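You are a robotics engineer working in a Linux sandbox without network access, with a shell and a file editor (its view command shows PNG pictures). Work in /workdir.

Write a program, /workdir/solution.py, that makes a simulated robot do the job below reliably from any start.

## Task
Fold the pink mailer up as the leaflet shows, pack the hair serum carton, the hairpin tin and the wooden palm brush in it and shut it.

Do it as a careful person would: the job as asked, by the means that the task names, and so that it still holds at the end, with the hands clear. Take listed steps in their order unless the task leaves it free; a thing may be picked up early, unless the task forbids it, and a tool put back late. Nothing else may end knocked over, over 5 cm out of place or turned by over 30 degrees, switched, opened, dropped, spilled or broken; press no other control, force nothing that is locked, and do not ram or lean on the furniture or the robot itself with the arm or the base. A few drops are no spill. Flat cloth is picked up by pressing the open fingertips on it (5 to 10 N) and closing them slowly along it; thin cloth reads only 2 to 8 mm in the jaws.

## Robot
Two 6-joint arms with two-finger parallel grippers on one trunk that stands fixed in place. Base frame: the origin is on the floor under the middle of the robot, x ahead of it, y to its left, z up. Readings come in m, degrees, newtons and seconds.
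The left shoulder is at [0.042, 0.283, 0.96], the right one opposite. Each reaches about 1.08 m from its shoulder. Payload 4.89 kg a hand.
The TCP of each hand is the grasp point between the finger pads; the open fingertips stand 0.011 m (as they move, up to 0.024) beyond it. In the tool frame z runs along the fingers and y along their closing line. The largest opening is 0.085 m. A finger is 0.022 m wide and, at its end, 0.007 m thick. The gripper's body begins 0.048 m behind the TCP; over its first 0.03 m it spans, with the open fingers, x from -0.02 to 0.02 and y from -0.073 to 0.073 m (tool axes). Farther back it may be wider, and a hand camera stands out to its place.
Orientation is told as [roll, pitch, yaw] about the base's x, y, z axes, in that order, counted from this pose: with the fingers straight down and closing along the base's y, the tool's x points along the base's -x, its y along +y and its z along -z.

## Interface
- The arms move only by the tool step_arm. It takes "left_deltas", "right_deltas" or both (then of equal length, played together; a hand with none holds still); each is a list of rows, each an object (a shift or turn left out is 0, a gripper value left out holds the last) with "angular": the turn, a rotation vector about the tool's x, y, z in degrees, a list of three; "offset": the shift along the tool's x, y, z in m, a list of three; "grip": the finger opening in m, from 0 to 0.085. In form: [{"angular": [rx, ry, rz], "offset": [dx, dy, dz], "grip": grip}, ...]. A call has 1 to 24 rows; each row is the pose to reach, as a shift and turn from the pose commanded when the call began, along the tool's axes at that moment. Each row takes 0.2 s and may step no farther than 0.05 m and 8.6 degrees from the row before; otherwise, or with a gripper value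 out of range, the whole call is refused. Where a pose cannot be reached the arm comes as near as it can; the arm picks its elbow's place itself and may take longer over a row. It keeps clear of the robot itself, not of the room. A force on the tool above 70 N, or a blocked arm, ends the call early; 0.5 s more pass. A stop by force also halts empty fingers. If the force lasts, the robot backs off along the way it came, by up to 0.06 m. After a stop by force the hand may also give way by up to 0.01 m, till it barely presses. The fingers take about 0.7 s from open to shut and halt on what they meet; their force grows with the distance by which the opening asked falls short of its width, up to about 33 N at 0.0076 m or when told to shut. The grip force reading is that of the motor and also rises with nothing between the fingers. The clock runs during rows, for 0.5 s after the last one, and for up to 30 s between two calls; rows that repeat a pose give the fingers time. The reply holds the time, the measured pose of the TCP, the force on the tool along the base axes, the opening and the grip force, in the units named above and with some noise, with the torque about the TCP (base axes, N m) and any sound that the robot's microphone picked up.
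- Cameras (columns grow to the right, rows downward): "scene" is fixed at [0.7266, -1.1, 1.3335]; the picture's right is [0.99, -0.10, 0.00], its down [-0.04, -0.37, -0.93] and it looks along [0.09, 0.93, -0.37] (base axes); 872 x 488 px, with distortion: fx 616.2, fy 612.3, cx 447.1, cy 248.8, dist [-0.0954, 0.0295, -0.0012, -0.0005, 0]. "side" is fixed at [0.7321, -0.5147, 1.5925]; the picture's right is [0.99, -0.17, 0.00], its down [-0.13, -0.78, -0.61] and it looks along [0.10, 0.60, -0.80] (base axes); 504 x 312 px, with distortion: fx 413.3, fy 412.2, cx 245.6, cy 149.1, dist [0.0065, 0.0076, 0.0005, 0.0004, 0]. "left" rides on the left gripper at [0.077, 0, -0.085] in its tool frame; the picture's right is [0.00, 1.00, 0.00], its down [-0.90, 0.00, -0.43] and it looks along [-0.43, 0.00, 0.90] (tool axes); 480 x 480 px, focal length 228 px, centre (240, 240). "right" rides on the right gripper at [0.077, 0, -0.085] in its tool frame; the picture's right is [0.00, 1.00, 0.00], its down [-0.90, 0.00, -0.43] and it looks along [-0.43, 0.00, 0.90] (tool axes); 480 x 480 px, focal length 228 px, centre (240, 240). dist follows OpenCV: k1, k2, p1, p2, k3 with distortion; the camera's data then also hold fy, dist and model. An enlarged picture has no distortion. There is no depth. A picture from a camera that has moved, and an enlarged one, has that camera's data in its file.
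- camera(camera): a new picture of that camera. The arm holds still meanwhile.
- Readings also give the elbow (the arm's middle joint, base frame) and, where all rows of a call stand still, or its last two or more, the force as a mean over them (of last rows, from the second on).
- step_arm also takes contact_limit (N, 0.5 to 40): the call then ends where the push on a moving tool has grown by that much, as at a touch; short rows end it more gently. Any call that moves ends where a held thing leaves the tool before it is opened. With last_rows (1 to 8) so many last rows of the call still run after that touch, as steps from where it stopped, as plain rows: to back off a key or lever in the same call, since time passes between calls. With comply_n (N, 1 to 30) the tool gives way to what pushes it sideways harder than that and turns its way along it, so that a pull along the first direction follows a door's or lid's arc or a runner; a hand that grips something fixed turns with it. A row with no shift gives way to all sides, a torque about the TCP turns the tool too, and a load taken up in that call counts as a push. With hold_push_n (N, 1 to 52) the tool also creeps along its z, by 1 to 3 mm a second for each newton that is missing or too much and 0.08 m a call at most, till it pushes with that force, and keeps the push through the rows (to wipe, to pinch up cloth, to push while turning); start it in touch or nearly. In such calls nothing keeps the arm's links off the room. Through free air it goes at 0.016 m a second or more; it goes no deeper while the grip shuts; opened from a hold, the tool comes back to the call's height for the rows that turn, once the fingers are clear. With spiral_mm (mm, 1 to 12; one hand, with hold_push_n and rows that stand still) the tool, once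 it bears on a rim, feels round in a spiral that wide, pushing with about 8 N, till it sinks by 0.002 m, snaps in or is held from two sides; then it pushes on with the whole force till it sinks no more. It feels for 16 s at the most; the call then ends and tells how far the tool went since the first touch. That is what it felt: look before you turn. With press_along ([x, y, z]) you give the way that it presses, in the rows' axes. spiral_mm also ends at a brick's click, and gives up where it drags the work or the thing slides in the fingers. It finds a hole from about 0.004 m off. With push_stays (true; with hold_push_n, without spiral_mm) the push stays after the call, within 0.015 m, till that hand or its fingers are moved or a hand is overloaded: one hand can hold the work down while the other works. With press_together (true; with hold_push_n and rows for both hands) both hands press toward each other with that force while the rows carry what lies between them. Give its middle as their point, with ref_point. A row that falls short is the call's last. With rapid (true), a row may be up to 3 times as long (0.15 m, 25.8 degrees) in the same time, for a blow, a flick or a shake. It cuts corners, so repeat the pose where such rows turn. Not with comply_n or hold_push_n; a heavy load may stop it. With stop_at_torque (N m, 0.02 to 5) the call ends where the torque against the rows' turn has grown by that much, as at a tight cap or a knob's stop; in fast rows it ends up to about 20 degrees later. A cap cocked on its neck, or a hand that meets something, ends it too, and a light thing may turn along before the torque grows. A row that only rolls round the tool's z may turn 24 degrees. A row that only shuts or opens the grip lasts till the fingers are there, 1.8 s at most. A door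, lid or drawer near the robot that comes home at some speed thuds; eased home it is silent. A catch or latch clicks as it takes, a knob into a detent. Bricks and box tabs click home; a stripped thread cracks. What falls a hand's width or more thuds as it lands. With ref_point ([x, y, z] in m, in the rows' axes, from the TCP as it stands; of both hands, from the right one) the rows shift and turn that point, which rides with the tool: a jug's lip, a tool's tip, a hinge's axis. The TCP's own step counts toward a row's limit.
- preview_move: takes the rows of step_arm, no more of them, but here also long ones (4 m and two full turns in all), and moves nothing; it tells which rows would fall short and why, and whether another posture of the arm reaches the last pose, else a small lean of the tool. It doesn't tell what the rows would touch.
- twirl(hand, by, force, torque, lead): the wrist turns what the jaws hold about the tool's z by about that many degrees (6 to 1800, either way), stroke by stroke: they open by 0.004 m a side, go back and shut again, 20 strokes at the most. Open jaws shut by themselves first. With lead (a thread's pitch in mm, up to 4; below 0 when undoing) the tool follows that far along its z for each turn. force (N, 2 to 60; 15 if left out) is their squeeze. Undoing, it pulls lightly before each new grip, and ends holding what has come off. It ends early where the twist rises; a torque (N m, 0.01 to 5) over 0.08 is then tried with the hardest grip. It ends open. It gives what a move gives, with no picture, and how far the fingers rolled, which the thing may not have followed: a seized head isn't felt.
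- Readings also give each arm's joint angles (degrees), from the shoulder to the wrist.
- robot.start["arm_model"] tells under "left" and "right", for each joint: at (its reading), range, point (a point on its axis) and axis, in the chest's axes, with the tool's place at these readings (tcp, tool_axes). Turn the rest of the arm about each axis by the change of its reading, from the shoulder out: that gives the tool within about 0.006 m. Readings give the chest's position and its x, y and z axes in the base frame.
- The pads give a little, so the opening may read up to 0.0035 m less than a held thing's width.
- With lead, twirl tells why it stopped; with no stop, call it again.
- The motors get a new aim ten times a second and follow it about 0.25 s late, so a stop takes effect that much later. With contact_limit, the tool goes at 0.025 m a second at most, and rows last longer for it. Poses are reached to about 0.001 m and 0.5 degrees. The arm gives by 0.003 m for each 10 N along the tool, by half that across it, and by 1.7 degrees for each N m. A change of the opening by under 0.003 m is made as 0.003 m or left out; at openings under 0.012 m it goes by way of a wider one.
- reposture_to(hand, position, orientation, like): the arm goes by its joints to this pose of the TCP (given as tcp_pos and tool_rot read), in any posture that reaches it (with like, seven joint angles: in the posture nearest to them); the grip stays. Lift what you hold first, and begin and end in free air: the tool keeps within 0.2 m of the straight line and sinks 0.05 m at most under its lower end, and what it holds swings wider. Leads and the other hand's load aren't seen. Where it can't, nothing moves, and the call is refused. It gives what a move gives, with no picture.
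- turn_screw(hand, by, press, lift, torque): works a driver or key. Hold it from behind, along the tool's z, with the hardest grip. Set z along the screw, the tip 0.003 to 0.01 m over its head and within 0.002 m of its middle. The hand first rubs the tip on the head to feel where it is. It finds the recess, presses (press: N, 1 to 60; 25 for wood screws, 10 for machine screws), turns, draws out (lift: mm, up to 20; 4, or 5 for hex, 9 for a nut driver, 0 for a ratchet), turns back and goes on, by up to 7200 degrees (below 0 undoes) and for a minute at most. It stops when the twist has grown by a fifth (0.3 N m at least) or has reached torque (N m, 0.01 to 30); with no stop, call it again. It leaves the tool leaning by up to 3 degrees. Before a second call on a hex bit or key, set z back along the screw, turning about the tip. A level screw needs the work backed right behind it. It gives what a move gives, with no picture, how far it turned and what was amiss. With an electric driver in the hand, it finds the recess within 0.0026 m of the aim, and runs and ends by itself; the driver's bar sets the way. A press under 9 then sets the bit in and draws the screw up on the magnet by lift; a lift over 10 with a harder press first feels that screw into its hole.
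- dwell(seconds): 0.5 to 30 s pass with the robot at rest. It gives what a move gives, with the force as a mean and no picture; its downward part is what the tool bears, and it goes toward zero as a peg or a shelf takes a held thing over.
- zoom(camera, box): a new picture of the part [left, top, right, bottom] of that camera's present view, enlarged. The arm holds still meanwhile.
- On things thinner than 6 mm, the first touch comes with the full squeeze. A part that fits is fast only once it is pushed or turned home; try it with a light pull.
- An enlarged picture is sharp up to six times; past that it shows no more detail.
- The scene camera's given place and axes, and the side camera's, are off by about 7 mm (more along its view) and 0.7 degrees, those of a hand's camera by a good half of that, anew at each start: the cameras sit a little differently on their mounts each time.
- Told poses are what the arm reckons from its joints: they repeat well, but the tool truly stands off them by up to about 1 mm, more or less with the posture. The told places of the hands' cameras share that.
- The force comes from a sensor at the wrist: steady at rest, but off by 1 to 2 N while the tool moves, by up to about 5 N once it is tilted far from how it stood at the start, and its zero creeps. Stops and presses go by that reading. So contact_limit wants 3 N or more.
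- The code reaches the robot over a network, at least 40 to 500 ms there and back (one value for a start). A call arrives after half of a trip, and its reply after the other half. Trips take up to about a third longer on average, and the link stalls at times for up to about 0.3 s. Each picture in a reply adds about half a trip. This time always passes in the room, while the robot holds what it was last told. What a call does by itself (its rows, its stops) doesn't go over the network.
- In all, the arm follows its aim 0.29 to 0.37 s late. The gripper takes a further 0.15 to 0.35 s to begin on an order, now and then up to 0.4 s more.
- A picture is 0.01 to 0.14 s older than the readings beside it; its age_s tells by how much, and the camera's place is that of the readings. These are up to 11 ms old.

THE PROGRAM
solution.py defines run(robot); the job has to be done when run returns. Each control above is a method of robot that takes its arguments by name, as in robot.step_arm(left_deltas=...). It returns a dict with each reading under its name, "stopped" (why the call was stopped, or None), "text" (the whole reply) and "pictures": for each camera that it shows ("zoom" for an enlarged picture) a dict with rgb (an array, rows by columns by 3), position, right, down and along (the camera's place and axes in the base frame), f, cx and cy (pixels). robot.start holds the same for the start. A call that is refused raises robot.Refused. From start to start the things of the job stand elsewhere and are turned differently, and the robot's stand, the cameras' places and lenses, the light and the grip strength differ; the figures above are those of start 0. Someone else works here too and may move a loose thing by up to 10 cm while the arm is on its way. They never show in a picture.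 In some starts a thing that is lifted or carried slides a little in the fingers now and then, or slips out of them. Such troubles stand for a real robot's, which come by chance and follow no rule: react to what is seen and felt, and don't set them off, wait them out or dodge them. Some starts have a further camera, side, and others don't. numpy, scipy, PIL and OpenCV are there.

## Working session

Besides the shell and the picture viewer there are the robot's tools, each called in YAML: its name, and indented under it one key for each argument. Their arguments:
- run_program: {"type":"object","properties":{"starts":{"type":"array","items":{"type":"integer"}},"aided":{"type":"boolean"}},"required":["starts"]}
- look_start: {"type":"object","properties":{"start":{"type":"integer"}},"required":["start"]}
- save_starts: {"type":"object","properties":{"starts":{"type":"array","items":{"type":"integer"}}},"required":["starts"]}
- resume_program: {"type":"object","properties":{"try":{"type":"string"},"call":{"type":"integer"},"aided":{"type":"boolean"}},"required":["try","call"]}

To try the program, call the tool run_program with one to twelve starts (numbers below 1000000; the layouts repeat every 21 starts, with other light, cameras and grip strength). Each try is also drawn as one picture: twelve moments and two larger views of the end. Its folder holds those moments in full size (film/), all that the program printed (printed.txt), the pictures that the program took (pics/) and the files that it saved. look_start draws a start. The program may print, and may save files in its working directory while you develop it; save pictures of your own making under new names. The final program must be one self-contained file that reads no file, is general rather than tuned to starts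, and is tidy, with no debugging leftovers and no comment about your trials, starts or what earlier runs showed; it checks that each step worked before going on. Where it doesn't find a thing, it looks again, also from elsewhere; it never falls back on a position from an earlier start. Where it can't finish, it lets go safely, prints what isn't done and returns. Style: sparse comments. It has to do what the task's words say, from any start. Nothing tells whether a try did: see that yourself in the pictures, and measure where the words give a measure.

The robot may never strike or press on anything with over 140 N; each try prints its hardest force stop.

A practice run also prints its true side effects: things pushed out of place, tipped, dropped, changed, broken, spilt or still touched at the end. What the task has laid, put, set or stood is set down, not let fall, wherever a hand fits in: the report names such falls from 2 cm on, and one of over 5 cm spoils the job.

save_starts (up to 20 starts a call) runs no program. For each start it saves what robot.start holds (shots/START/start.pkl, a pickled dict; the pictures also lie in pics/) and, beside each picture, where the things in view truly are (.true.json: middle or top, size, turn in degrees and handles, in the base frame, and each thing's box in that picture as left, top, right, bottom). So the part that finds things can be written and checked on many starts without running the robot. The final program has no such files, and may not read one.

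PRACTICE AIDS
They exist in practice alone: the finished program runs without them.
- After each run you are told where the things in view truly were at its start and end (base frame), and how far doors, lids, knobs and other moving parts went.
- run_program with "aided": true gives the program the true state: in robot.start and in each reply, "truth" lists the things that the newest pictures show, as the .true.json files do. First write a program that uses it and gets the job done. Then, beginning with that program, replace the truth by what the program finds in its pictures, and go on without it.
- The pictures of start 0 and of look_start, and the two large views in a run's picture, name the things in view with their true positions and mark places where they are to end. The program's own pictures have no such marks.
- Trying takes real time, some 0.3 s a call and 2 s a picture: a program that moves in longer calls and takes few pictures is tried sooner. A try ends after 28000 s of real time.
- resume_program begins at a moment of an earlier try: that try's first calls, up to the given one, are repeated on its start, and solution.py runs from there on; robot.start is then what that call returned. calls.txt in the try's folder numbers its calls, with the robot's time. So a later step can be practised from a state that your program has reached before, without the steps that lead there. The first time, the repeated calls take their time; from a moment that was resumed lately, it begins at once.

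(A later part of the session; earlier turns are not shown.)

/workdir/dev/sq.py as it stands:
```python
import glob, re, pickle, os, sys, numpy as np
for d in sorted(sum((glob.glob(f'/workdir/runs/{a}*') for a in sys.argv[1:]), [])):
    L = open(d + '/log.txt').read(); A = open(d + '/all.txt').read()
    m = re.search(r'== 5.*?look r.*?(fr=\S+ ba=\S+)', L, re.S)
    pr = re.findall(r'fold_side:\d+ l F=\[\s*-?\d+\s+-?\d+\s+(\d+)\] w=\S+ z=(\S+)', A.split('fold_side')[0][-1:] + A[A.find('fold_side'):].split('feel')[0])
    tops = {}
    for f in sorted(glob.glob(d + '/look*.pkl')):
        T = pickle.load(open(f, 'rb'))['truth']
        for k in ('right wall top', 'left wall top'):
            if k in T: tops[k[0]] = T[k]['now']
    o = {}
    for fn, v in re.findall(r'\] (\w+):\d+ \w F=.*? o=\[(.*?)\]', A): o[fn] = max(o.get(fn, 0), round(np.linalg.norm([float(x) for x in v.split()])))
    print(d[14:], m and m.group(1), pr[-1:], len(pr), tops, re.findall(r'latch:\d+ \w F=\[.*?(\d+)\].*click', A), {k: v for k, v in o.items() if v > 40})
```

run_program:
  starts: [110,115,109,45,48,114]
  aided: true

```text
start 110: the program ran to its end; ended at 597 s after 237 calls; force stops 0; side effects: none; picture: runs/061_start110/film.png
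truly, at the start (base frame, m): pink mailer middle [0.743, 0.19, 0.741], turned -75.0 degrees; hair serum carton middle [0.782, -0.166, 0.757], turned -102.0 degrees; pink mailer inside top [0.747, 0.191, 0.743], turned -75.0 degrees; hairpin tin middle [0.698, -0.155, 0.756], turned -95.0 degrees; wooden palm brush middle [0.866, -0.177, 0.757], turned -92.0 degrees; goods board middle [0.782, -0.166, 0.744], turned -98.0 degrees; pink mailer left front ear middle [0.63, 0.281, 0.741], turned to -0.0 degrees (shut 90.0, open 0.0); pink mailer front wall middle [0.66, 0.167, 0.741], turned to -0.0 degrees (shut 90.0, open 0.0); pink mailer left outer wall middle [0.708, 0.318, 0.741], turned to -0.0 degrees (shut 90.0, open 0.0); pink mailer right front ear middle [0.692, 0.054, 0.741], turned to -0.0 degrees (shut 90.0, open 0.0); pink mailer left wall top middle [0.698, 0.355, 0.741], turned to -0.0 degrees (shut 90.0, open 0.0); pink mailer right inner wall middle [0.798, -0.01, 0.741], turned to -0.0 degrees (shut 90.0, open 0.0); pink mailer left inner wall middle [0.688, 0.391, 0.741], turned to -0.0 degrees (shut 90.0, open 0.0); pink mailer right wall top middle [0.788, 0.025, 0.741], turned to -0.0 degrees (shut 90.0, open 0.0); pink mailer left back ear middle [0.793, 0.326, 0.741], turned to 0.0 degrees (shut 90.0, open 0.0); pink mailer right outer wall middle [0.778, 0.062, 0.741], turned to -0.0 degrees (shut 90.0, open 0.0)
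truly, at the end (base frame, m): pink mailer middle [0.707, 0.21, 0.741], turned -91.0 degrees; hair serum carton middle [0.782, -0.166, 0.757], turned -102.0 degrees; pink mailer inside top [0.711, 0.21, 0.743], turned -91.0 degrees; hairpin tin middle [0.698, -0.155, 0.756], turned -95.0 degrees; wooden palm brush middle [0.866, -0.177, 0.757], turned -92.0 degrees; pink mailer left wall top middle [0.708, 0.305, 0.81], turned to 90.6 degrees (shut 90.0, open 0.0); pink mailer left front ear middle [0.68, 0.305, 0.774], turned to 89.5 degrees (shut 90.0, open 0.0); pink mailer left outer wall middle [0.708, 0.308, 0.776], turned to 89.6 degrees (shut 90.0, open 0.0); pink mailer left inner wall middle [0.708, 0.301, 0.777], turned to 88.8 degrees (shut 90.0, open 0.0); pink mailer left lid wing middle [0.789, 0.321, 0.851], turned to 0.1 degrees (shut 90.0, open 0.0); pink mailer front wall middle [0.656, 0.21, 0.776], turned to 90.8 degrees (shut 90.0, open 0.0); pink mailer left back ear middle [0.737, 0.305, 0.775], turned to 89.5 degrees (shut 90.0, open 0.0); pink mailer lid middle [0.788, 0.209, 0.851], turned to -35.5 degrees (shut 90.0, open 0.0); pink mailer tuck flap middle [0.835, 0.208, 0.917], turned to -0.0 degrees (shut 90.0, open 0.0); pink mailer back wall middle [0.759, 0.209, 0.776], turned to 89.9 degrees (shut 90.0, open 0.0); goods board middle [0.782, -0.166, 0.744], turned -98.0 degrees
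truly, parts that move: pink mailer left front ear turns from 90 (shut) to 0 (open) degrees: -0 at the start, -52.6 to 162.5 on the way, 89.5 at the end; pink mailer front wall turns from 90 (shut) to 0 (open) degrees: -0 at the start, -0 to 153.4 on the way, 90.8 at the end; pink mailer left outer wall turns from 90 (shut) to 0 (open) degrees: -0 at the start, -0.1 to 90.4 on the way, 89.6 at the end; pink mailer right front ear turns from 90 (shut) to 0 (open) degrees: -0 at the start, -52.6 to 158.8 on the way, 89.5 at the end; pink mailer left wall top turns from 90 (shut) to 0 (open) degrees: -0 at the start, -0.3 to 91.7 on the way, 90.6 at the end; pink mailer right inner wall turns from 90 (shut) to 0 (open) degrees: -0 at the start, -0 to 132.8 on the way, 86.5 at the end; pink mailer left inner wall turns from 90 (shut) to 0 (open) degrees: -0 at the start, -0 to 134.5 on the way, 88.8 at the end; pink mailer right wall top turns from 90 (shut) to 0 (open) degrees: -0 at the start, -0.3 to 94.5 on the way, 92.9 at the end
Gave up (dev stop). Not done: packing the carton, packing the tin, packing the brush, the left wing, the tuck, the right wing, shutting the lid

start 115: the program ran to its end; ended at 529 s after 225 calls; force stops 0; side effects: none; picture: runs/061_start115/film.png
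truly, at the start (base frame, m): pink mailer middle [0.757, 0.129, 0.741], turned -117.0 degrees; hair serum carton middle [0.811, -0.168, 0.757], turned -92.0 degrees; pink mailer inside top [0.76, 0.128, 0.743], turned -117.0 degrees; hairpin tin middle [0.726, -0.171, 0.756], turned -85.0 degrees; wooden palm brush middle [0.895, -0.165, 0.757], turned -82.0 degrees; pink mailer left front ear middle [0.734, 0.272, 0.741], turned to -0.0 degrees (shut 90.0, open 0.0); pink mailer front wall middle [0.68, 0.168, 0.741], turned to 0.0 degrees (shut 90.0, open 0.0); pink mailer right inner wall middle [0.664, -0.056, 0.741], turned to -0.0 degrees (shut 90.0, open 0.0); goods board middle [0.811, -0.168, 0.744], turned -88.0 degrees; pink mailer left outer wall middle [0.816, 0.248, 0.741], turned to -0.0 degrees (shut 90.0, open 0.0); pink mailer right wall top middle [0.68, -0.023, 0.741], turned to -0.0 degrees (shut 90.0, open 0.0); pink mailer left wall top middle [0.833, 0.282, 0.741], turned to -0.0 degrees (shut 90.0, open 0.0); pink mailer left inner wall middle [0.85, 0.315, 0.741], turned to -0.0 degrees (shut 90.0, open 0.0); pink mailer right outer wall middle [0.697, 0.01, 0.741], turned to -0.0 degrees (shut 90.0, open 0.0); pink mailer right front ear middle [0.629, 0.062, 0.741], turned to -0.0 degrees (shut 90.0, open 0.0); pink mailer right back ear middle [0.78, -0.014, 0.741], turned to 0.0 degrees (shut 90.0, open 0.0)
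truly, at the end (base frame, m): pink mailer middle [0.707, 0.211, 0.741], turned -90.0 degrees; hair serum carton middle [0.811, -0.168, 0.757], turned -92.0 degrees; pink mailer inside top [0.711, 0.211, 0.743], turned -90.0 degrees; hairpin tin middle [0.726, -0.171, 0.756], turned -85.0 degrees; wooden palm brush middle [0.895, -0.165, 0.757], turned -82.0 degrees; pink mailer left wall top middle [0.706, 0.306, 0.81], turned to 93.3 degrees (shut 90.0, open 0.0); pink mailer left front ear middle [0.678, 0.306, 0.774], turned to 89.5 degrees (shut 90.0, open 0.0); pink mailer left outer wall middle [0.706, 0.31, 0.776], turned to 89.6 degrees (shut 90.0, open 0.0); pink mailer left inner wall middle [0.706, 0.302, 0.776], turned to 86.0 degrees (shut 90.0, open 0.0); pink mailer left lid wing middle [0.788, 0.324, 0.85], turned to 0.0 degrees (shut 90.0, open 0.0); pink mailer front wall middle [0.656, 0.211, 0.776], turned to 90.8 degrees (shut 90.0, open 0.0); pink mailer left back ear middle [0.735, 0.306, 0.775], turned to 89.4 degrees (shut 90.0, open 0.0); pink mailer lid middle [0.789, 0.211, 0.851], turned to -36.0 degrees (shut 90.0, open 0.0); pink mailer tuck flap middle [0.837, 0.212, 0.915], turned to -0.0 degrees (shut 90.0, open 0.0); pink mailer back wall middle [0.759, 0.211, 0.776], turned to 89.3 degrees (shut 90.0, open 0.0); pink mailer right wall top middle [0.707, 0.116, 0.81], turned to 93.1 degrees (shut 90.0, open 0.0)
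truly, parts that move: pink mailer left front ear turns from 90 (shut) to 0 (open) degrees: -0 at the start, -60.2 to 163.5 on the way, 89.5 at the end; pink mailer front wall turns from 90 (shut) to 0 (open) degrees: 0 at the start, 0 to 155.6 on the way, 90.8 at the end; pink mailer right inner wall turns from 90 (shut) to 0 (open) degrees: -0 at the start, -0 to 132.1 on the way, 86.3 at the end; pink mailer left outer wall turns from 90 (shut) to 0 (open) degrees: -0 at the start, -0.1 to 90.4 on the way, 89.6 at the end; pink mailer right wall top turns from 90 (shut) to 0 (open) degrees: -0 at the start, -0 to 94.8 on the way, 93.1 at the end; pink mailer left wall top turns from 90 (shut) to 0 (open) degrees: -0 at the start, -0 to 94.5 on the way, 93.3 at the end; pink mailer left inner wall turns from 90 (shut) to 0 (open) degrees: -0 at the start, -0.1 to 135 on the way, 86 at the end; pink mailer right outer wall turns from 90 (shut) to 0 (open) degrees: -0 at the start, -0.6 to 90.5 on the way, 89.6 at the end
Gave up (dev stop). Not done: packing the carton, packing the tin, packing the brush, the left wing, the tuck, the right wing, shutting the lid

start 109: the program ran to its end; ended at 537 s after 241 calls; force stops 0; side effects: none; picture: runs/061_start109/film.png
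truly, at the start (base frame, m): pink mailer middle [0.782, 0.177, 0.741], turned -71.0 degrees; hair serum carton middle [0.843, -0.167, 0.757], turned -105.0 degrees; pink mailer inside top [0.786, 0.179, 0.743], turned -71.0 degrees; hairpin tin middle [0.76, -0.151, 0.756], turned -98.0 degrees; wooden palm brush middle [0.927, -0.184, 0.757], turned -95.0 degrees; pink mailer left front ear middle [0.664, 0.261, 0.741], turned to -0.0 degrees (shut 90.0, open 0.0); pink mailer left outer wall middle [0.739, 0.303, 0.741], turned to -0.0 degrees (shut 90.0, open 0.0); pink mailer front wall middle [0.701, 0.149, 0.741], turned to 0.0 degrees (shut 90.0, open 0.0); pink mailer left wall top middle [0.726, 0.339, 0.741], turned to -0.0 degrees (shut 90.0, open 0.0); pink mailer left inner wall middle [0.714, 0.374, 0.741], turned to -0.0 degrees (shut 90.0, open 0.0); pink mailer left back ear middle [0.824, 0.316, 0.741], turned to 0.0 degrees (shut 90.0, open 0.0); pink mailer back wall middle [0.863, 0.205, 0.741], turned to -0.0 degrees (shut 90.0, open 0.0); goods board middle [0.843, -0.167, 0.744], turned -101.0 degrees; pink mailer right front ear middle [0.74, 0.039, 0.741], turned to -0.0 degrees (shut 90.0, open 0.0); pink mailer right outer wall middle [0.825, 0.051, 0.741], turned to -0.0 degrees (shut 90.0, open 0.0); pink mailer left lid wing middle [0.906, 0.339, 0.741], turned to 0.0 degrees (shut 90.0, open 0.0)
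truly, at the end (base frame, m): pink mailer middle [0.708, 0.212, 0.741], turned -89.0 degrees; hair serum carton middle [0.843, -0.167, 0.757], turned -105.0 degrees; pink mailer inside top [0.712, 0.212, 0.743], turned -89.0 degrees; hairpin tin middle [0.76, -0.151, 0.756], turned -98.0 degrees; wooden palm brush middle [0.927, -0.184, 0.757], turned -95.0 degrees; pink mailer left wall top middle [0.706, 0.307, 0.81], turned to 93.1 degrees (shut 90.0, open 0.0); pink mailer left front ear middle [0.678, 0.306, 0.774], turned to 89.5 degrees (shut 90.0, open 0.0); pink mailer left outer wall middle [0.706, 0.31, 0.776], turned to 89.6 degrees (shut 90.0, open 0.0); pink mailer left inner wall middle [0.706, 0.303, 0.777], turned to 86.3 degrees (shut 90.0, open 0.0); pink mailer left lid wing middle [0.787, 0.326, 0.85], turned to 0.2 degrees (shut 90.0, open 0.0); pink mailer left back ear middle [0.735, 0.308, 0.775], turned to 89.5 degrees (shut 90.0, open 0.0); pink mailer front wall middle [0.657, 0.211, 0.776], turned to 90.7 degrees (shut 90.0, open 0.0); pink mailer lid middle [0.79, 0.213, 0.85], turned to -36.3 degrees (shut 90.0, open 0.0); pink mailer tuck flap middle [0.838, 0.214, 0.915], turned to -0.0 degrees (shut 90.0, open 0.0); pink mailer back wall middle [0.759, 0.213, 0.776], turned to 89.5 degrees (shut 90.0, open 0.0); pink mailer right wall top middle [0.709, 0.117, 0.81], turned to 93.0 degrees (shut 90.0, open 0.0)
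truly, parts that move: pink mailer left front ear turns from 90 (shut) to 0 (open) degrees: -0 at the start, -53.9 to 158.3 on the way, 89.5 at the end; pink mailer left outer wall turns from 90 (shut) to 0 (open) degrees: -0 at the start, -0.1 to 90.5 on the way, 89.6 at the end; pink mailer front wall turns from 90 (shut) to 0 (open) degrees: 0 at the start, 0 to 153.8 on the way, 90.7 at the end; pink mailer left wall top turns from 90 (shut) to 0 (open) degrees: -0 at the start, -0 to 94.6 on the way, 93.1 at the end; pink mailer left inner wall turns from 90 (shut) to 0 (open) degrees: -0 at the start, -0 to 134.6 on the way, 86.3 at the end; pink mailer left back ear turns from 90 (shut) to 0 (open) degrees: 0 at the start, -53.8 to 149.6 on the way, 89.5 at the end; pink mailer back wall turns from 90 (shut) to 0 (open) degrees: -0 at the start, -0 to 153.8 on the way, 89.5 at the end; pink mailer right front ear turns from 90 (shut) to 0 (open) degrees: -0 at the start, -53.9 to 157.7 on the way, 89.5 at the end
Gave up (dev stop). Not done: packing the carton, packing the tin, packing the brush, the left wing, the tuck, the right wing, shutting the lid

start 45: the program ran to its end; ended at 530 s after 236 calls; force stops 0; side effects: none; picture: runs/061_start45/film.png
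truly, at the start (base frame, m): pink mailer middle [0.777, 0.216, 0.741], turned -96.0 degrees; hair serum carton middle [0.814, -0.171, 0.757], turned -100.0 degrees; pink mailer inside top [0.781, 0.216, 0.743], turned -96.0 degrees; hairpin tin middle [0.729, -0.163, 0.756], turned -93.0 degrees; wooden palm brush middle [0.899, -0.18, 0.757], turned -90.0 degrees; pink mailer left front ear middle [0.705, 0.342, 0.741], turned to -0.0 degrees (shut 90.0, open 0.0); pink mailer left wall top middle [0.794, 0.386, 0.741], turned to -0.0 degrees (shut 90.0, open 0.0); pink mailer left outer wall middle [0.79, 0.349, 0.741], turned to -0.0 degrees (shut 90.0, open 0.0); pink mailer left inner wall middle [0.798, 0.423, 0.741], turned to -0.0 degrees (shut 90.0, open 0.0); pink mailer front wall middle [0.692, 0.225, 0.741], turned to 0.0 degrees (shut 90.0, open 0.0); pink mailer left back ear middle [0.873, 0.325, 0.741], turned to 0.0 degrees (shut 90.0, open 0.0); goods board middle [0.814, -0.171, 0.744], turned -96.0 degrees; pink mailer back wall middle [0.863, 0.208, 0.741], turned to -0.0 degrees (shut 90.0, open 0.0); pink mailer right front ear middle [0.681, 0.108, 0.741], turned to -0.0 degrees (shut 90.0, open 0.0); pink mailer left lid wing middle [0.957, 0.311, 0.741], turned to 0.0 degrees (shut 90.0, open 0.0); pink mailer right inner wall middle [0.757, 0.01, 0.741], turned to -0.0 degrees (shut 90.0, open 0.0)
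truly, at the end (base frame, m): pink mailer middle [0.704, 0.21, 0.741], turned -91.0 degrees; hair serum carton middle [0.814, -0.171, 0.757], turned -100.0 degrees; pink mailer inside top [0.708, 0.21, 0.743], turned -91.0 degrees; hairpin tin middle [0.729, -0.163, 0.756], turned -93.0 degrees; wooden palm brush middle [0.899, -0.18, 0.757], turned -90.0 degrees; pink mailer left wall top middle [0.707, 0.306, 0.81], turned to 93.7 degrees (shut 90.0, open 0.0); pink mailer left front ear middle [0.678, 0.306, 0.774], turned to 89.5 degrees (shut 90.0, open 0.0); pink mailer left outer wall middle [0.707, 0.309, 0.776], turned to 89.6 degrees (shut 90.0, open 0.0); pink mailer left inner wall middle [0.707, 0.302, 0.776], turned to 85.7 degrees (shut 90.0, open 0.0); pink mailer left lid wing middle [0.788, 0.321, 0.85], turned to 0.0 degrees (shut 90.0, open 0.0); pink mailer front wall middle [0.653, 0.212, 0.776], turned to 90.7 degrees (shut 90.0, open 0.0); pink mailer left back ear middle [0.736, 0.305, 0.775], turned to 89.5 degrees (shut 90.0, open 0.0); pink mailer lid middle [0.786, 0.208, 0.851], turned to -36.3 degrees (shut 90.0, open 0.0); pink mailer tuck flap middle [0.834, 0.207, 0.916], turned to -0.0 degrees (shut 90.0, open 0.0); pink mailer back wall middle [0.756, 0.209, 0.776], turned to 89.9 degrees (shut 90.0, open 0.0); pink mailer right wall top middle [0.702, 0.115, 0.81], turned to 93.1 degrees (shut 90.0, open 0.0)
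truly, parts that move: pink mailer left front ear turns from 90 (shut) to 0 (open) degrees: -0 at the start, -47.7 to 160.6 on the way, 89.5 at the end; pink mailer left wall top turns from 90 (shut) to 0 (open) degrees: -0 at the start, -0.1 to 94.8 on the way, 93.7 at the end; pink mailer left outer wall turns from 90 (shut) to 0 (open) degrees: -0 at the start, -0.1 to 90.4 on the way, 89.6 at the end; pink mailer left inner wall turns from 90 (shut) to 0 (open) degrees: -0 at the start, -0.1 to 131.9 on the way, 85.7 at the end; pink mailer front wall turns from 90 (shut) to 0 (open) degrees: 0 at the start, 0 to 152 on the way, 90.7 at the end; pink mailer left back ear turns from 90 (shut) to 0 (open) degrees: 0 at the start, -52.1 to 150.2 on the way, 89.5 at the end; pink mailer back wall turns from 90 (shut) to 0 (open) degrees: -0 at the start, -0 to 153.3 on the way, 89.9 at the end; pink mailer right front ear turns from 90 (shut) to 0 (open) degrees: -0 at the start, -47.7 to 157.2 on the way, 89.5 at the end
Gave up (dev stop). Not done: packing the carton, packing the tin, packing the brush, the left wing, the tuck, the right wing, shutting the lid

start 48: the program ran to its end; ended at 532 s after 248 calls; force stops 1, the hardest at 70 N; side effects: none; picture: runs/061_start48/film.png
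truly, at the start (base frame, m): pink mailer middle [0.77, 0.209, 0.741], turned -87.0 degrees; hair serum carton middle [0.812, -0.161, 0.757], turned -76.0 degrees; pink mailer inside top [0.774, 0.209, 0.743], turned -87.0 degrees; hairpin tin middle [0.732, -0.187, 0.756], turned -69.0 degrees; wooden palm brush middle [0.893, -0.135, 0.757], turned -66.0 degrees; pink mailer front wall middle [0.684, 0.205, 0.741], turned to 0.0 degrees (shut 90.0, open 0.0); pink mailer left front ear middle [0.679, 0.322, 0.741], turned to -0.0 degrees (shut 90.0, open 0.0); pink mailer left outer wall middle [0.763, 0.342, 0.741], turned to -0.0 degrees (shut 90.0, open 0.0); pink mailer right front ear middle [0.691, 0.087, 0.741], turned to -0.0 degrees (shut 90.0, open 0.0); pink mailer left wall top middle [0.761, 0.38, 0.741], turned to -0.0 degrees (shut 90.0, open 0.0); pink mailer left inner wall middle [0.759, 0.417, 0.741], turned to -0.0 degrees (shut 90.0, open 0.0); pink mailer back wall middle [0.856, 0.214, 0.741], turned to -0.0 degrees (shut 90.0, open 0.0); pink mailer right outer wall middle [0.777, 0.076, 0.741], turned to -0.0 degrees (shut 90.0, open 0.0); pink mailer left back ear middle [0.848, 0.331, 0.741], turned to 0.0 degrees (shut 90.0, open 0.0); pink mailer right wall top middle [0.778, 0.038, 0.741], turned to -0.0 degrees (shut 90.0, open 0.0); pink mailer right back ear middle [0.86, 0.096, 0.741], turned to 0.0 degrees (shut 90.0, open 0.0)
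truly, at the end (base frame, m): pink mailer middle [0.706, 0.213, 0.741], turned -89.0 degrees; hair serum carton middle [0.812, -0.161, 0.757], turned -76.0 degrees; pink mailer inside top [0.71, 0.213, 0.743], turned -89.0 degrees; hairpin tin middle [0.732, -0.187, 0.756], turned -69.0 degrees; wooden palm brush middle [0.893, -0.135, 0.757], turned -66.0 degrees; pink mailer left wall top middle [0.704, 0.309, 0.81], turned to 93.0 degrees (shut 90.0, open 0.0); pink mailer left front ear middle [0.676, 0.308, 0.774], turned to 89.5 degrees (shut 90.0, open 0.0); pink mailer left outer wall middle [0.704, 0.312, 0.776], turned to 89.6 degrees (shut 90.0, open 0.0); pink mailer left inner wall middle [0.704, 0.305, 0.777], turned to 86.4 degrees (shut 90.0, open 0.0); pink mailer left lid wing middle [0.784, 0.327, 0.85], turned to 0.2 degrees (shut 90.0, open 0.0); pink mailer left back ear middle [0.733, 0.309, 0.775], turned to 89.5 degrees (shut 90.0, open 0.0); pink mailer front wall middle [0.655, 0.212, 0.776], turned to 90.8 degrees (shut 90.0, open 0.0); pink mailer lid middle [0.787, 0.215, 0.851], turned to -36.3 degrees (shut 90.0, open 0.0); pink mailer tuck flap middle [0.835, 0.216, 0.916], turned to -0.0 degrees (shut 90.0, open 0.0); pink mailer back wall middle [0.757, 0.214, 0.776], turned to 89.8 degrees (shut 90.0, open 0.0); pink mailer right wall top middle [0.708, 0.118, 0.81], turned to 93.1 degrees (shut 90.0, open 0.0)
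truly, parts that move: pink mailer front wall turns from 90 (shut) to 0 (open) degrees: 0 at the start, 0 to 153.6 on the way, 90.8 at the end; pink mailer left front ear turns from 90 (shut) to 0 (open) degrees: -0 at the start, -53.4 to 160.5 on the way, 89.5 at the end; pink mailer left outer wall turns from 90 (shut) to 0 (open) degrees: -0 at the start, -0.1 to 90.4 on the way, 89.6 at the end; pink mailer right front ear turns from 90 (shut) to 0 (open) degrees: -0 at the start, -53.4 to 154.4 on the way, 89.5 at the end; pink mailer left wall top turns from 90 (shut) to 0 (open) degrees: -0 at the start, -0.3 to 94.1 on the way, 93 at the end; pink mailer left inner wall turns from 90 (shut) to 0 (open) degrees: -0 at the start, -0 to 132.8 on the way, 86.4 at the end; pink mailer back wall turns from 90 (shut) to 0 (open) degrees: -0 at the start, -0 to 154 on the way, 89.8 at the end; pink mailer right outer wall turns from 90 (shut) to 0 (open) degrees: -0 at the start, -0.7 to 90.5 on the way, 89.6 at the end
Setback: the right arm stopped: stopped in row 3 (left hand): the force on the tool passed its limit at 70 N (the readings are from after the stop); the commanded pose is now the measured one
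Gave up (dev stop). Not done: packing the carton, packing the tin, packing the brush, the left wing, the tuck, the right wing, shutting the lid

start 114: the program ran to its end; ended at 511 s after 253 calls; force stops 0; side effects: none; picture: runs/061_start114/film.png
truly, at the start (base frame, m): pink mailer middle [0.776, 0.173, 0.741], turned -99.0 degrees; hair serum carton middle [0.838, -0.153, 0.757], turned -85.0 degrees; pink mailer inside top [0.78, 0.172, 0.743], turned -99.0 degrees; hairpin tin middle [0.754, -0.167, 0.756], turned -78.0 degrees; wooden palm brush middle [0.922, -0.14, 0.757], turned -75.0 degrees; pink mailer left front ear middle [0.712, 0.302, 0.741], turned to -0.0 degrees (shut 90.0, open 0.0); pink mailer left outer wall middle [0.798, 0.304, 0.741], turned to -0.0 degrees (shut 90.0, open 0.0); pink mailer front wall middle [0.691, 0.187, 0.741], turned to 0.0 degrees (shut 90.0, open 0.0); pink mailer left wall top middle [0.804, 0.341, 0.741], turned to -0.0 degrees (shut 90.0, open 0.0); pink mailer left inner wall middle [0.81, 0.378, 0.741], turned to -0.0 degrees (shut 90.0, open 0.0); pink mailer left back ear middle [0.878, 0.275, 0.741], turned to 0.0 degrees (shut 90.0, open 0.0); pink mailer back wall middle [0.861, 0.158, 0.741], turned to -0.0 degrees (shut 90.0, open 0.0); pink mailer right front ear middle [0.673, 0.07, 0.741], turned to -0.0 degrees (shut 90.0, open 0.0); pink mailer right inner wall middle [0.742, -0.032, 0.741], turned to -0.0 degrees (shut 90.0, open 0.0); pink mailer right outer wall middle [0.754, 0.041, 0.741], turned to -0.0 degrees (shut 90.0, open 0.0); goods board middle [0.838, -0.153, 0.744], turned -81.0 degrees
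truly, at the end (base frame, m): pink mailer middle [0.706, 0.214, 0.741], turned -90.0 degrees; hair serum carton middle [0.838, -0.153, 0.757], turned -85.0 degrees; pink mailer inside top [0.71, 0.214, 0.743], turned -90.0 degrees; hairpin tin middle [0.754, -0.167, 0.756], turned -78.0 degrees; wooden palm brush middle [0.922, -0.14, 0.757], turned -75.0 degrees; pink mailer left wall top middle [0.705, 0.309, 0.81], turned to 93.7 degrees (shut 90.0, open 0.0); pink mailer left front ear middle [0.677, 0.309, 0.774], turned to 89.5 degrees (shut 90.0, open 0.0); pink mailer left outer wall middle [0.705, 0.313, 0.776], turned to 89.6 degrees (shut 90.0, open 0.0); pink mailer left inner wall middle [0.705, 0.306, 0.776], turned to 85.7 degrees (shut 90.0, open 0.0); pink mailer left lid wing middle [0.787, 0.327, 0.85], turned to 0.0 degrees (shut 90.0, open 0.0); pink mailer front wall middle [0.655, 0.214, 0.776], turned to 90.8 degrees (shut 90.0, open 0.0); pink mailer left back ear middle [0.734, 0.31, 0.775], turned to 89.4 degrees (shut 90.0, open 0.0); pink mailer lid middle [0.788, 0.215, 0.851], turned to -36.2 degrees (shut 90.0, open 0.0); pink mailer tuck flap middle [0.836, 0.215, 0.915], turned to -0.0 degrees (shut 90.0, open 0.0); pink mailer back wall middle [0.758, 0.215, 0.776], turned to 89.4 degrees (shut 90.0, open 0.0); pink mailer right wall top middle [0.706, 0.119, 0.81], turned to 93.2 degrees (shut 90.0, open 0.0)
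truly, parts that move: pink mailer left front ear turns from 90 (shut) to 0 (open) degrees: -0 at the start, -58.4 to 157.3 on the way, 89.5 at the end; pink mailer left outer wall turns from 90 (shut) to 0 (open) degrees: -0 at the start, -0.1 to 90.4 on the way, 89.6 at the end; pink mailer front wall turns from 90 (shut) to 0 (open) degrees: 0 at the start, 0 to 155.1 on the way, 90.8 at the end; pink mailer left wall top turns from 90 (shut) to 0 (open) degrees: -0 at the start, -0.2 to 94.8 on the way, 93.7 at the end; pink mailer left inner wall turns from 90 (shut) to 0 (open) degrees: -0 at the start, -0 to 130.7 on the way, 85.7 at the end; pink mailer left back ear turns from 90 (shut) to 0 (open) degrees: 0 at the start, -55.7 to 150 on the way, 89.4 at the end; pink mailer back wall turns from 90 (shut) to 0 (open) degrees: -0 at the start, -0 to 154.3 on the way, 89.4 at the end; pink mailer right front ear turns from 90 (shut) to 0 (open) degrees: -0 at the start, -58.4 to 157.2 on the way, 89.5 at the end
Gave up (dev stop). Not done: packing the carton, packing the tin, packing the brush, the left wing, the tuck, the right wing, shutting the lid
```

```bash
cd /workdir && python3 dev/sq.py 061; grep -B9 -m1 "force on the tool" runs/061_start48/all.txt | cut -c1-130; echo; grep "lift_edge\|fold_front" runs/061_start110/all.txt | head -20 | cut -c1-110
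```

```text
061_start109 fr=94/93 ba=86/87 [('34', '45.9')] 7 {'r': 94.6, 'l': -0.0} ['5', '19'] {'fold_front': 43, 'feel': 44, 'lift_edge': 43}
061_start110 fr=93/92 ba=86/87 [('34', '45.6')] 7 {'r': 94.4, 'l': -0.0} ['40', '35'] {'fold_front': 44, 'feel': 45, 'lift_edge': 44}
061_start114 fr=93/93 ba=93/93 [('22', '38.3')] 6 {'r': 94.8, 'l': -0.0} ['3', '2'] {'fold_front': 44, 'feel': 44, 'lift_edge': 44}
061_start115 fr=93/93 ba=87/88 [('31', '44.0')] 7 {'r': 94.7, 'l': -0.0} ['5', '26'] {}
061_start45 fr=93/93 ba=89/90 [('28', '41.6')] 6 {'r': 94.7, 'l': -0.0} ['35', '20'] {'fold_front': 45, 'feel': 46, 'lift_edge': 45}
061_start48 fr=93/93 ba=88/88 [('33', '44.0')] 7 {'r': 94.7, 'l': -0.0} ['34', '29'] {'fold_front': 46, 'feel': 47, 'lift_edge': 46}
   [26] feel:743 r F=[0 0 1] w=0.0 z=33.8 o=[-14  -1  44]  
drift r [ 1.3  0.1 -0.9] 1.6 0.23
   [27] feel:745 r F=[ 0 -3  6] w=0.0 z=26.8 o=[-13  -1  43]  
   [28] fold_front:781 r F=[ 0 -1  0] w=0.0 z=35.3 o=[-13  -1  43]  
   [29] lift_edge:725 r F=[-1 -1  0] w=0.0 z=24.3 o=[-13  -1  44]  
   [30] lift_edge:727 r F=[0 0 1] w=0.0 z=24.4 o=[-12  -1  43]  
   [31] lift_edge:727 r F=[-3 -1  2] w=0.0 z=24.3 o=[-12  -1  43]  
   [32] lift_edge:727 r F=[-7 -1  3] w=0.0 z=24.2 o=[-11  -1  43]  
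   [33] lift_edge:729 r F=[-8 -2  5] w=0.0 z=24.1 o=[-11  -1  43]  
   [34] lift_edge:730 r F=[ 0 -1  3] w=0.0 z=24.1 o=[-2 -2  9] stopped in row 3 (left hand): the force on the tool passed its limi

   [19] fold_front:769 r F=[0 0 0] w=85.1 z=279.5 o=[-1  0  1]  
   [20] fold_front:770 l F=[-1  0  0] w=0.0 z=52.9 o=[0 0 0]  
   [21] fold_front:771 r F=[0 0 0] w=0.0 z=74.1 o=[-1  0 -1]  
   [23] fold_front:773 l F=[0 0 0] w=0.0 z=31.1 o=[0 0 0]  
   [24] fold_front:774 l F=[-14  -3  43] w=0.0 z=23.0 o=[0 0 0]  
   [28] fold_front:781 r F=[1 0 0] w=0.0 z=35.2 o=[-12  -2  42]  
   [29] lift_edge:725 r F=[0 0 0] w=0.0 z=24.2 o=[-12  -2  42]  
   [30] lift_edge:727 r F=[0 0 0] w=0.0 z=24.0 o=[-12  -2  42]  
   [31] lift_edge:727 r F=[-1  0  0] w=0.0 z=24.1 o=[-11  -2  42]  
   [32] lift_edge:727 r F=[-8 -2  2] w=0.0 z=24.1 o=[-10  -2  42]  
   [33] lift_edge:729 r F=[-7 -2  2] w=0.0 z=24.1 o=[-10  -2  41]  
   [34] lift_edge:730 r F=[-13  -6   7] w=0.0 z=24.0 o=[-5 -2 40]  
   [35] lift_edge:730 r F=[-16  -7   7] w=0.0 z=24.0 o=[-2 -1 39]  
   [36] lift_edge:732 r F=[0 0 0] w=0.0 z=69.5 o=[ 0 -1 39]  
   [37] lift_edge:735 r F=[0 0 0] w=0.0 z=68.9 o=[ 0  0 39]  
   [38] lift_edge:725 r F=[-1  0  1] w=0.0 z=23.9 o=[ 0 -1 39]  
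   [39] lift_edge:727 r F=[0 0 1] w=0.0 z=24.0 o=[ 0 -1 39]  
   [40] lift_edge:727 r F=[0 0 1] w=0.0 z=24.1 o=[-1  0 39]  
   [41] lift_edge:727 r F=[-1  0  1] w=0.0 z=24.2 o=[ 0 -1 39]  
   [42] lift_edge:727 r F=[-2  0  1] w=0.0 z=24.1 o=[ 0  0 39]  
```

```bash
cd /workdir && wc -l src/*.py && cat src/c_arms.py
```

```text
   50 src/a_head.py
  320 src/b_vision.py
  132 src/c_arms.py
  754 src/d_job.py
 1256 total


# ---- Moving. A pose is (position, orientation, opening); an opening of None keeps the last.

def reach(opening):
    """How far the fingertips stand beyond the TCP."""
    return 0.0237 + np.sqrt(0.057 ** 2 - (opening / 2 - 0.0065) ** 2) - np.sqrt(0.057 ** 2 - 0.0065 ** 2)


def shifted(pose, by):
    return pose[0] + by, pose[1], pose[2]


def opened(pose, opening):
    return pose[0], pose[1], opening


def looking(target, lean, heading, roll, distance):
    """The pose from which the hand's camera has the target in its view, clear of the fingers."""
    R = rot(Z, heading) @ rot(Y, -lean) @ rot(Z, roll) @ DOWN
    return target - R @ [0.077 - 0.2 * distance, 0, 0.98 * distance - 0.085], R, 0.085


def wrist(hand, pose):
    """Where the wrist has to be, counted from the arm's mount."""
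    return pose[0] - 0.24 * pose[1][:, 2] - [0.06, 0.42 * SIDE[hand], 0.96]


def stretch(hand, pose):
    return np.linalg.norm(wrist(hand, pose))


def within(hand, pose):
    """A pose on the way, drawn in at the same height if the arm wouldn't reach it."""
    x, y, z = wrist(hand, pose)
    share = min(1, np.sqrt(0.912 ** 2 - z ** 2) / np.hypot(x, y))
    return shifted(pose, (share - 1) * np.array([x, y, 0]))


class Frame:
    """The mailer's own axes (u, v, up), from the middle of its base."""

    def __init__(self, x, y, yaw):
        self.origin, self.yaw, self.axes = np.array([x, y, TABLE]), yaw, rot(Z, yaw)

    def point(self, q):
        return self.origin + self.axes @ q

    def tips(self, q, R, opening=0.0, offset=(0, 0, 0)):
        """Puts the point at offset (tool axes, from the middle of the fingertips) on q."""
        R = self.axes @ R
        return self.point(q) - R @ (np.array(offset) + reach(opening) * Z), R, opening

    def pushing(self, q, normal, R):
        """Shut fingertips over q, their leading corner on the plane through q that they push along normal."""
        return self.tips(q - normal * (0.011 * abs(R[:, 0] @ normal) + 0.007 * abs(R[:, 1] @ normal)), R)


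class Arms:
    def __init__(self, robot):
        self.robot, self.reply, self.heard = robot, robot.start, ''
        self.aim = {hand: self.pose(hand) for hand in SIDE}

    def pose(self, hand):
        R = Rotation.from_euler('xyz', self.reply[hand + '_tool_rot'], degrees=True).as_matrix() @ DOWN
        return np.array(self.reply[hand + '_tcp_pos']), R, None

    def force(self, hand):
        return np.array(self.reply[hand + '_ft_force'])

    def width(self, hand):
        return self.reply[hand + '_grip_width']

    def settle(self, hand):
        """At rest in free air the hand is where it is aimed; stops and releases let the two drift apart."""
        if np.linalg.norm(self.pose(hand)[0] - self.aim[hand][0]) > 0.001:
            self.aim[hand] = self.pose(hand)

    def dwell(self, seconds):
        self.reply = self.robot.dwell(seconds=seconds)

    def move(self, hand, *poses, step=0.04, turn=8.0, hold=0, laden=False, **options):
        """Goes through the poses; True if a contact_limit ended the move."""
        rows, last = [], self.aim[hand]
        for p, R, opening in poses:
            spin = Rotation.from_matrix(last[1].T @ R).as_rotvec()
            count = int(max(np.linalg.norm(p - last[0]) / step, np.degrees(np.linalg.norm(spin)) / turn) - 1e-6) + 1
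            rows += [(last[0] + k * (p - last[0]), last[1] @ cv2.Rodrigues(k * spin)[0], opening)
                     for k in np.arange(1, count + 1) / count]
            last = p, R
        rows += rows[-1:] * hold
        restarts = 0
        while rows:
            (p0, R0, _), borne = self.aim[hand], self.force(OTHER[hand])
            deltas = [{'offset': (R0.T @ (p - p0)).tolist(),
                       'angular': Rotation.from_matrix(R0.T @ R).as_rotvec(degrees=True).tolist(),
                       **({} if opening is None else {'grip': float(np.clip(opening, 0, 0.085))})}
                      for p, R, opening in rows[:24]]
            self.reply = self.robot.step_arm(**{hand + '_deltas': deltas}, **options)
            self.heard += ''.join(line for line in self.reply['text'].splitlines() if line.startswith('heard'))
            stop, short = self.reply['stopped'], 'out of reach' in self.reply['text']
            self.aim[hand] = self.pose(hand) if stop or short else rows[len(deltas) - 1]
            if short:
                raise Setback(f'the {hand} arm fell short')
            if not stop:
                rows = rows[24:]
            elif 'was blocked' in stop:
                raise GiveUp(f'the {hand} arm is blocked')
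            elif 'held thing left' in stop and not laden and restarts < 8:
                restarts += 1
                self.renew(OTHER[hand], borne)
                rows = rows[int(stop.split('row ')[1].split()[0]) - 1:]
                self.move(hand, rows[0], step=step, turn=turn)
            elif 'contact_limit' in options and 'held thing left' not in stop:
                return True
            else:
                raise Setback(f'the {hand} arm stopped: {stop}')
        return False

    def renew(self, hand, borne):
        """A stop makes the resting hand give way too; this takes up its push again."""
        if np.linalg.norm(self.force(hand) - borne) > 5:
            goal, self.aim[hand] = opened(self.aim[hand], None), self.pose(hand)
            self.move(hand, goal, step=0.003, hold=1)

    def press(self, hand, way, rest, force, limit):
        """Creeps along way, limit at most, till the push exceeds the reading rest by force; True if it does."""
        start, gone = self.aim[hand], 0.0
        while (missing := force - (rest - self.force(hand)) @ way) > 0 and gone < limit:
            gone += np.clip(missing / 2500, 0.002, 0.004)
            self.move(hand, shifted(start, gone * way), hold=2)
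        return missing <= 0
```

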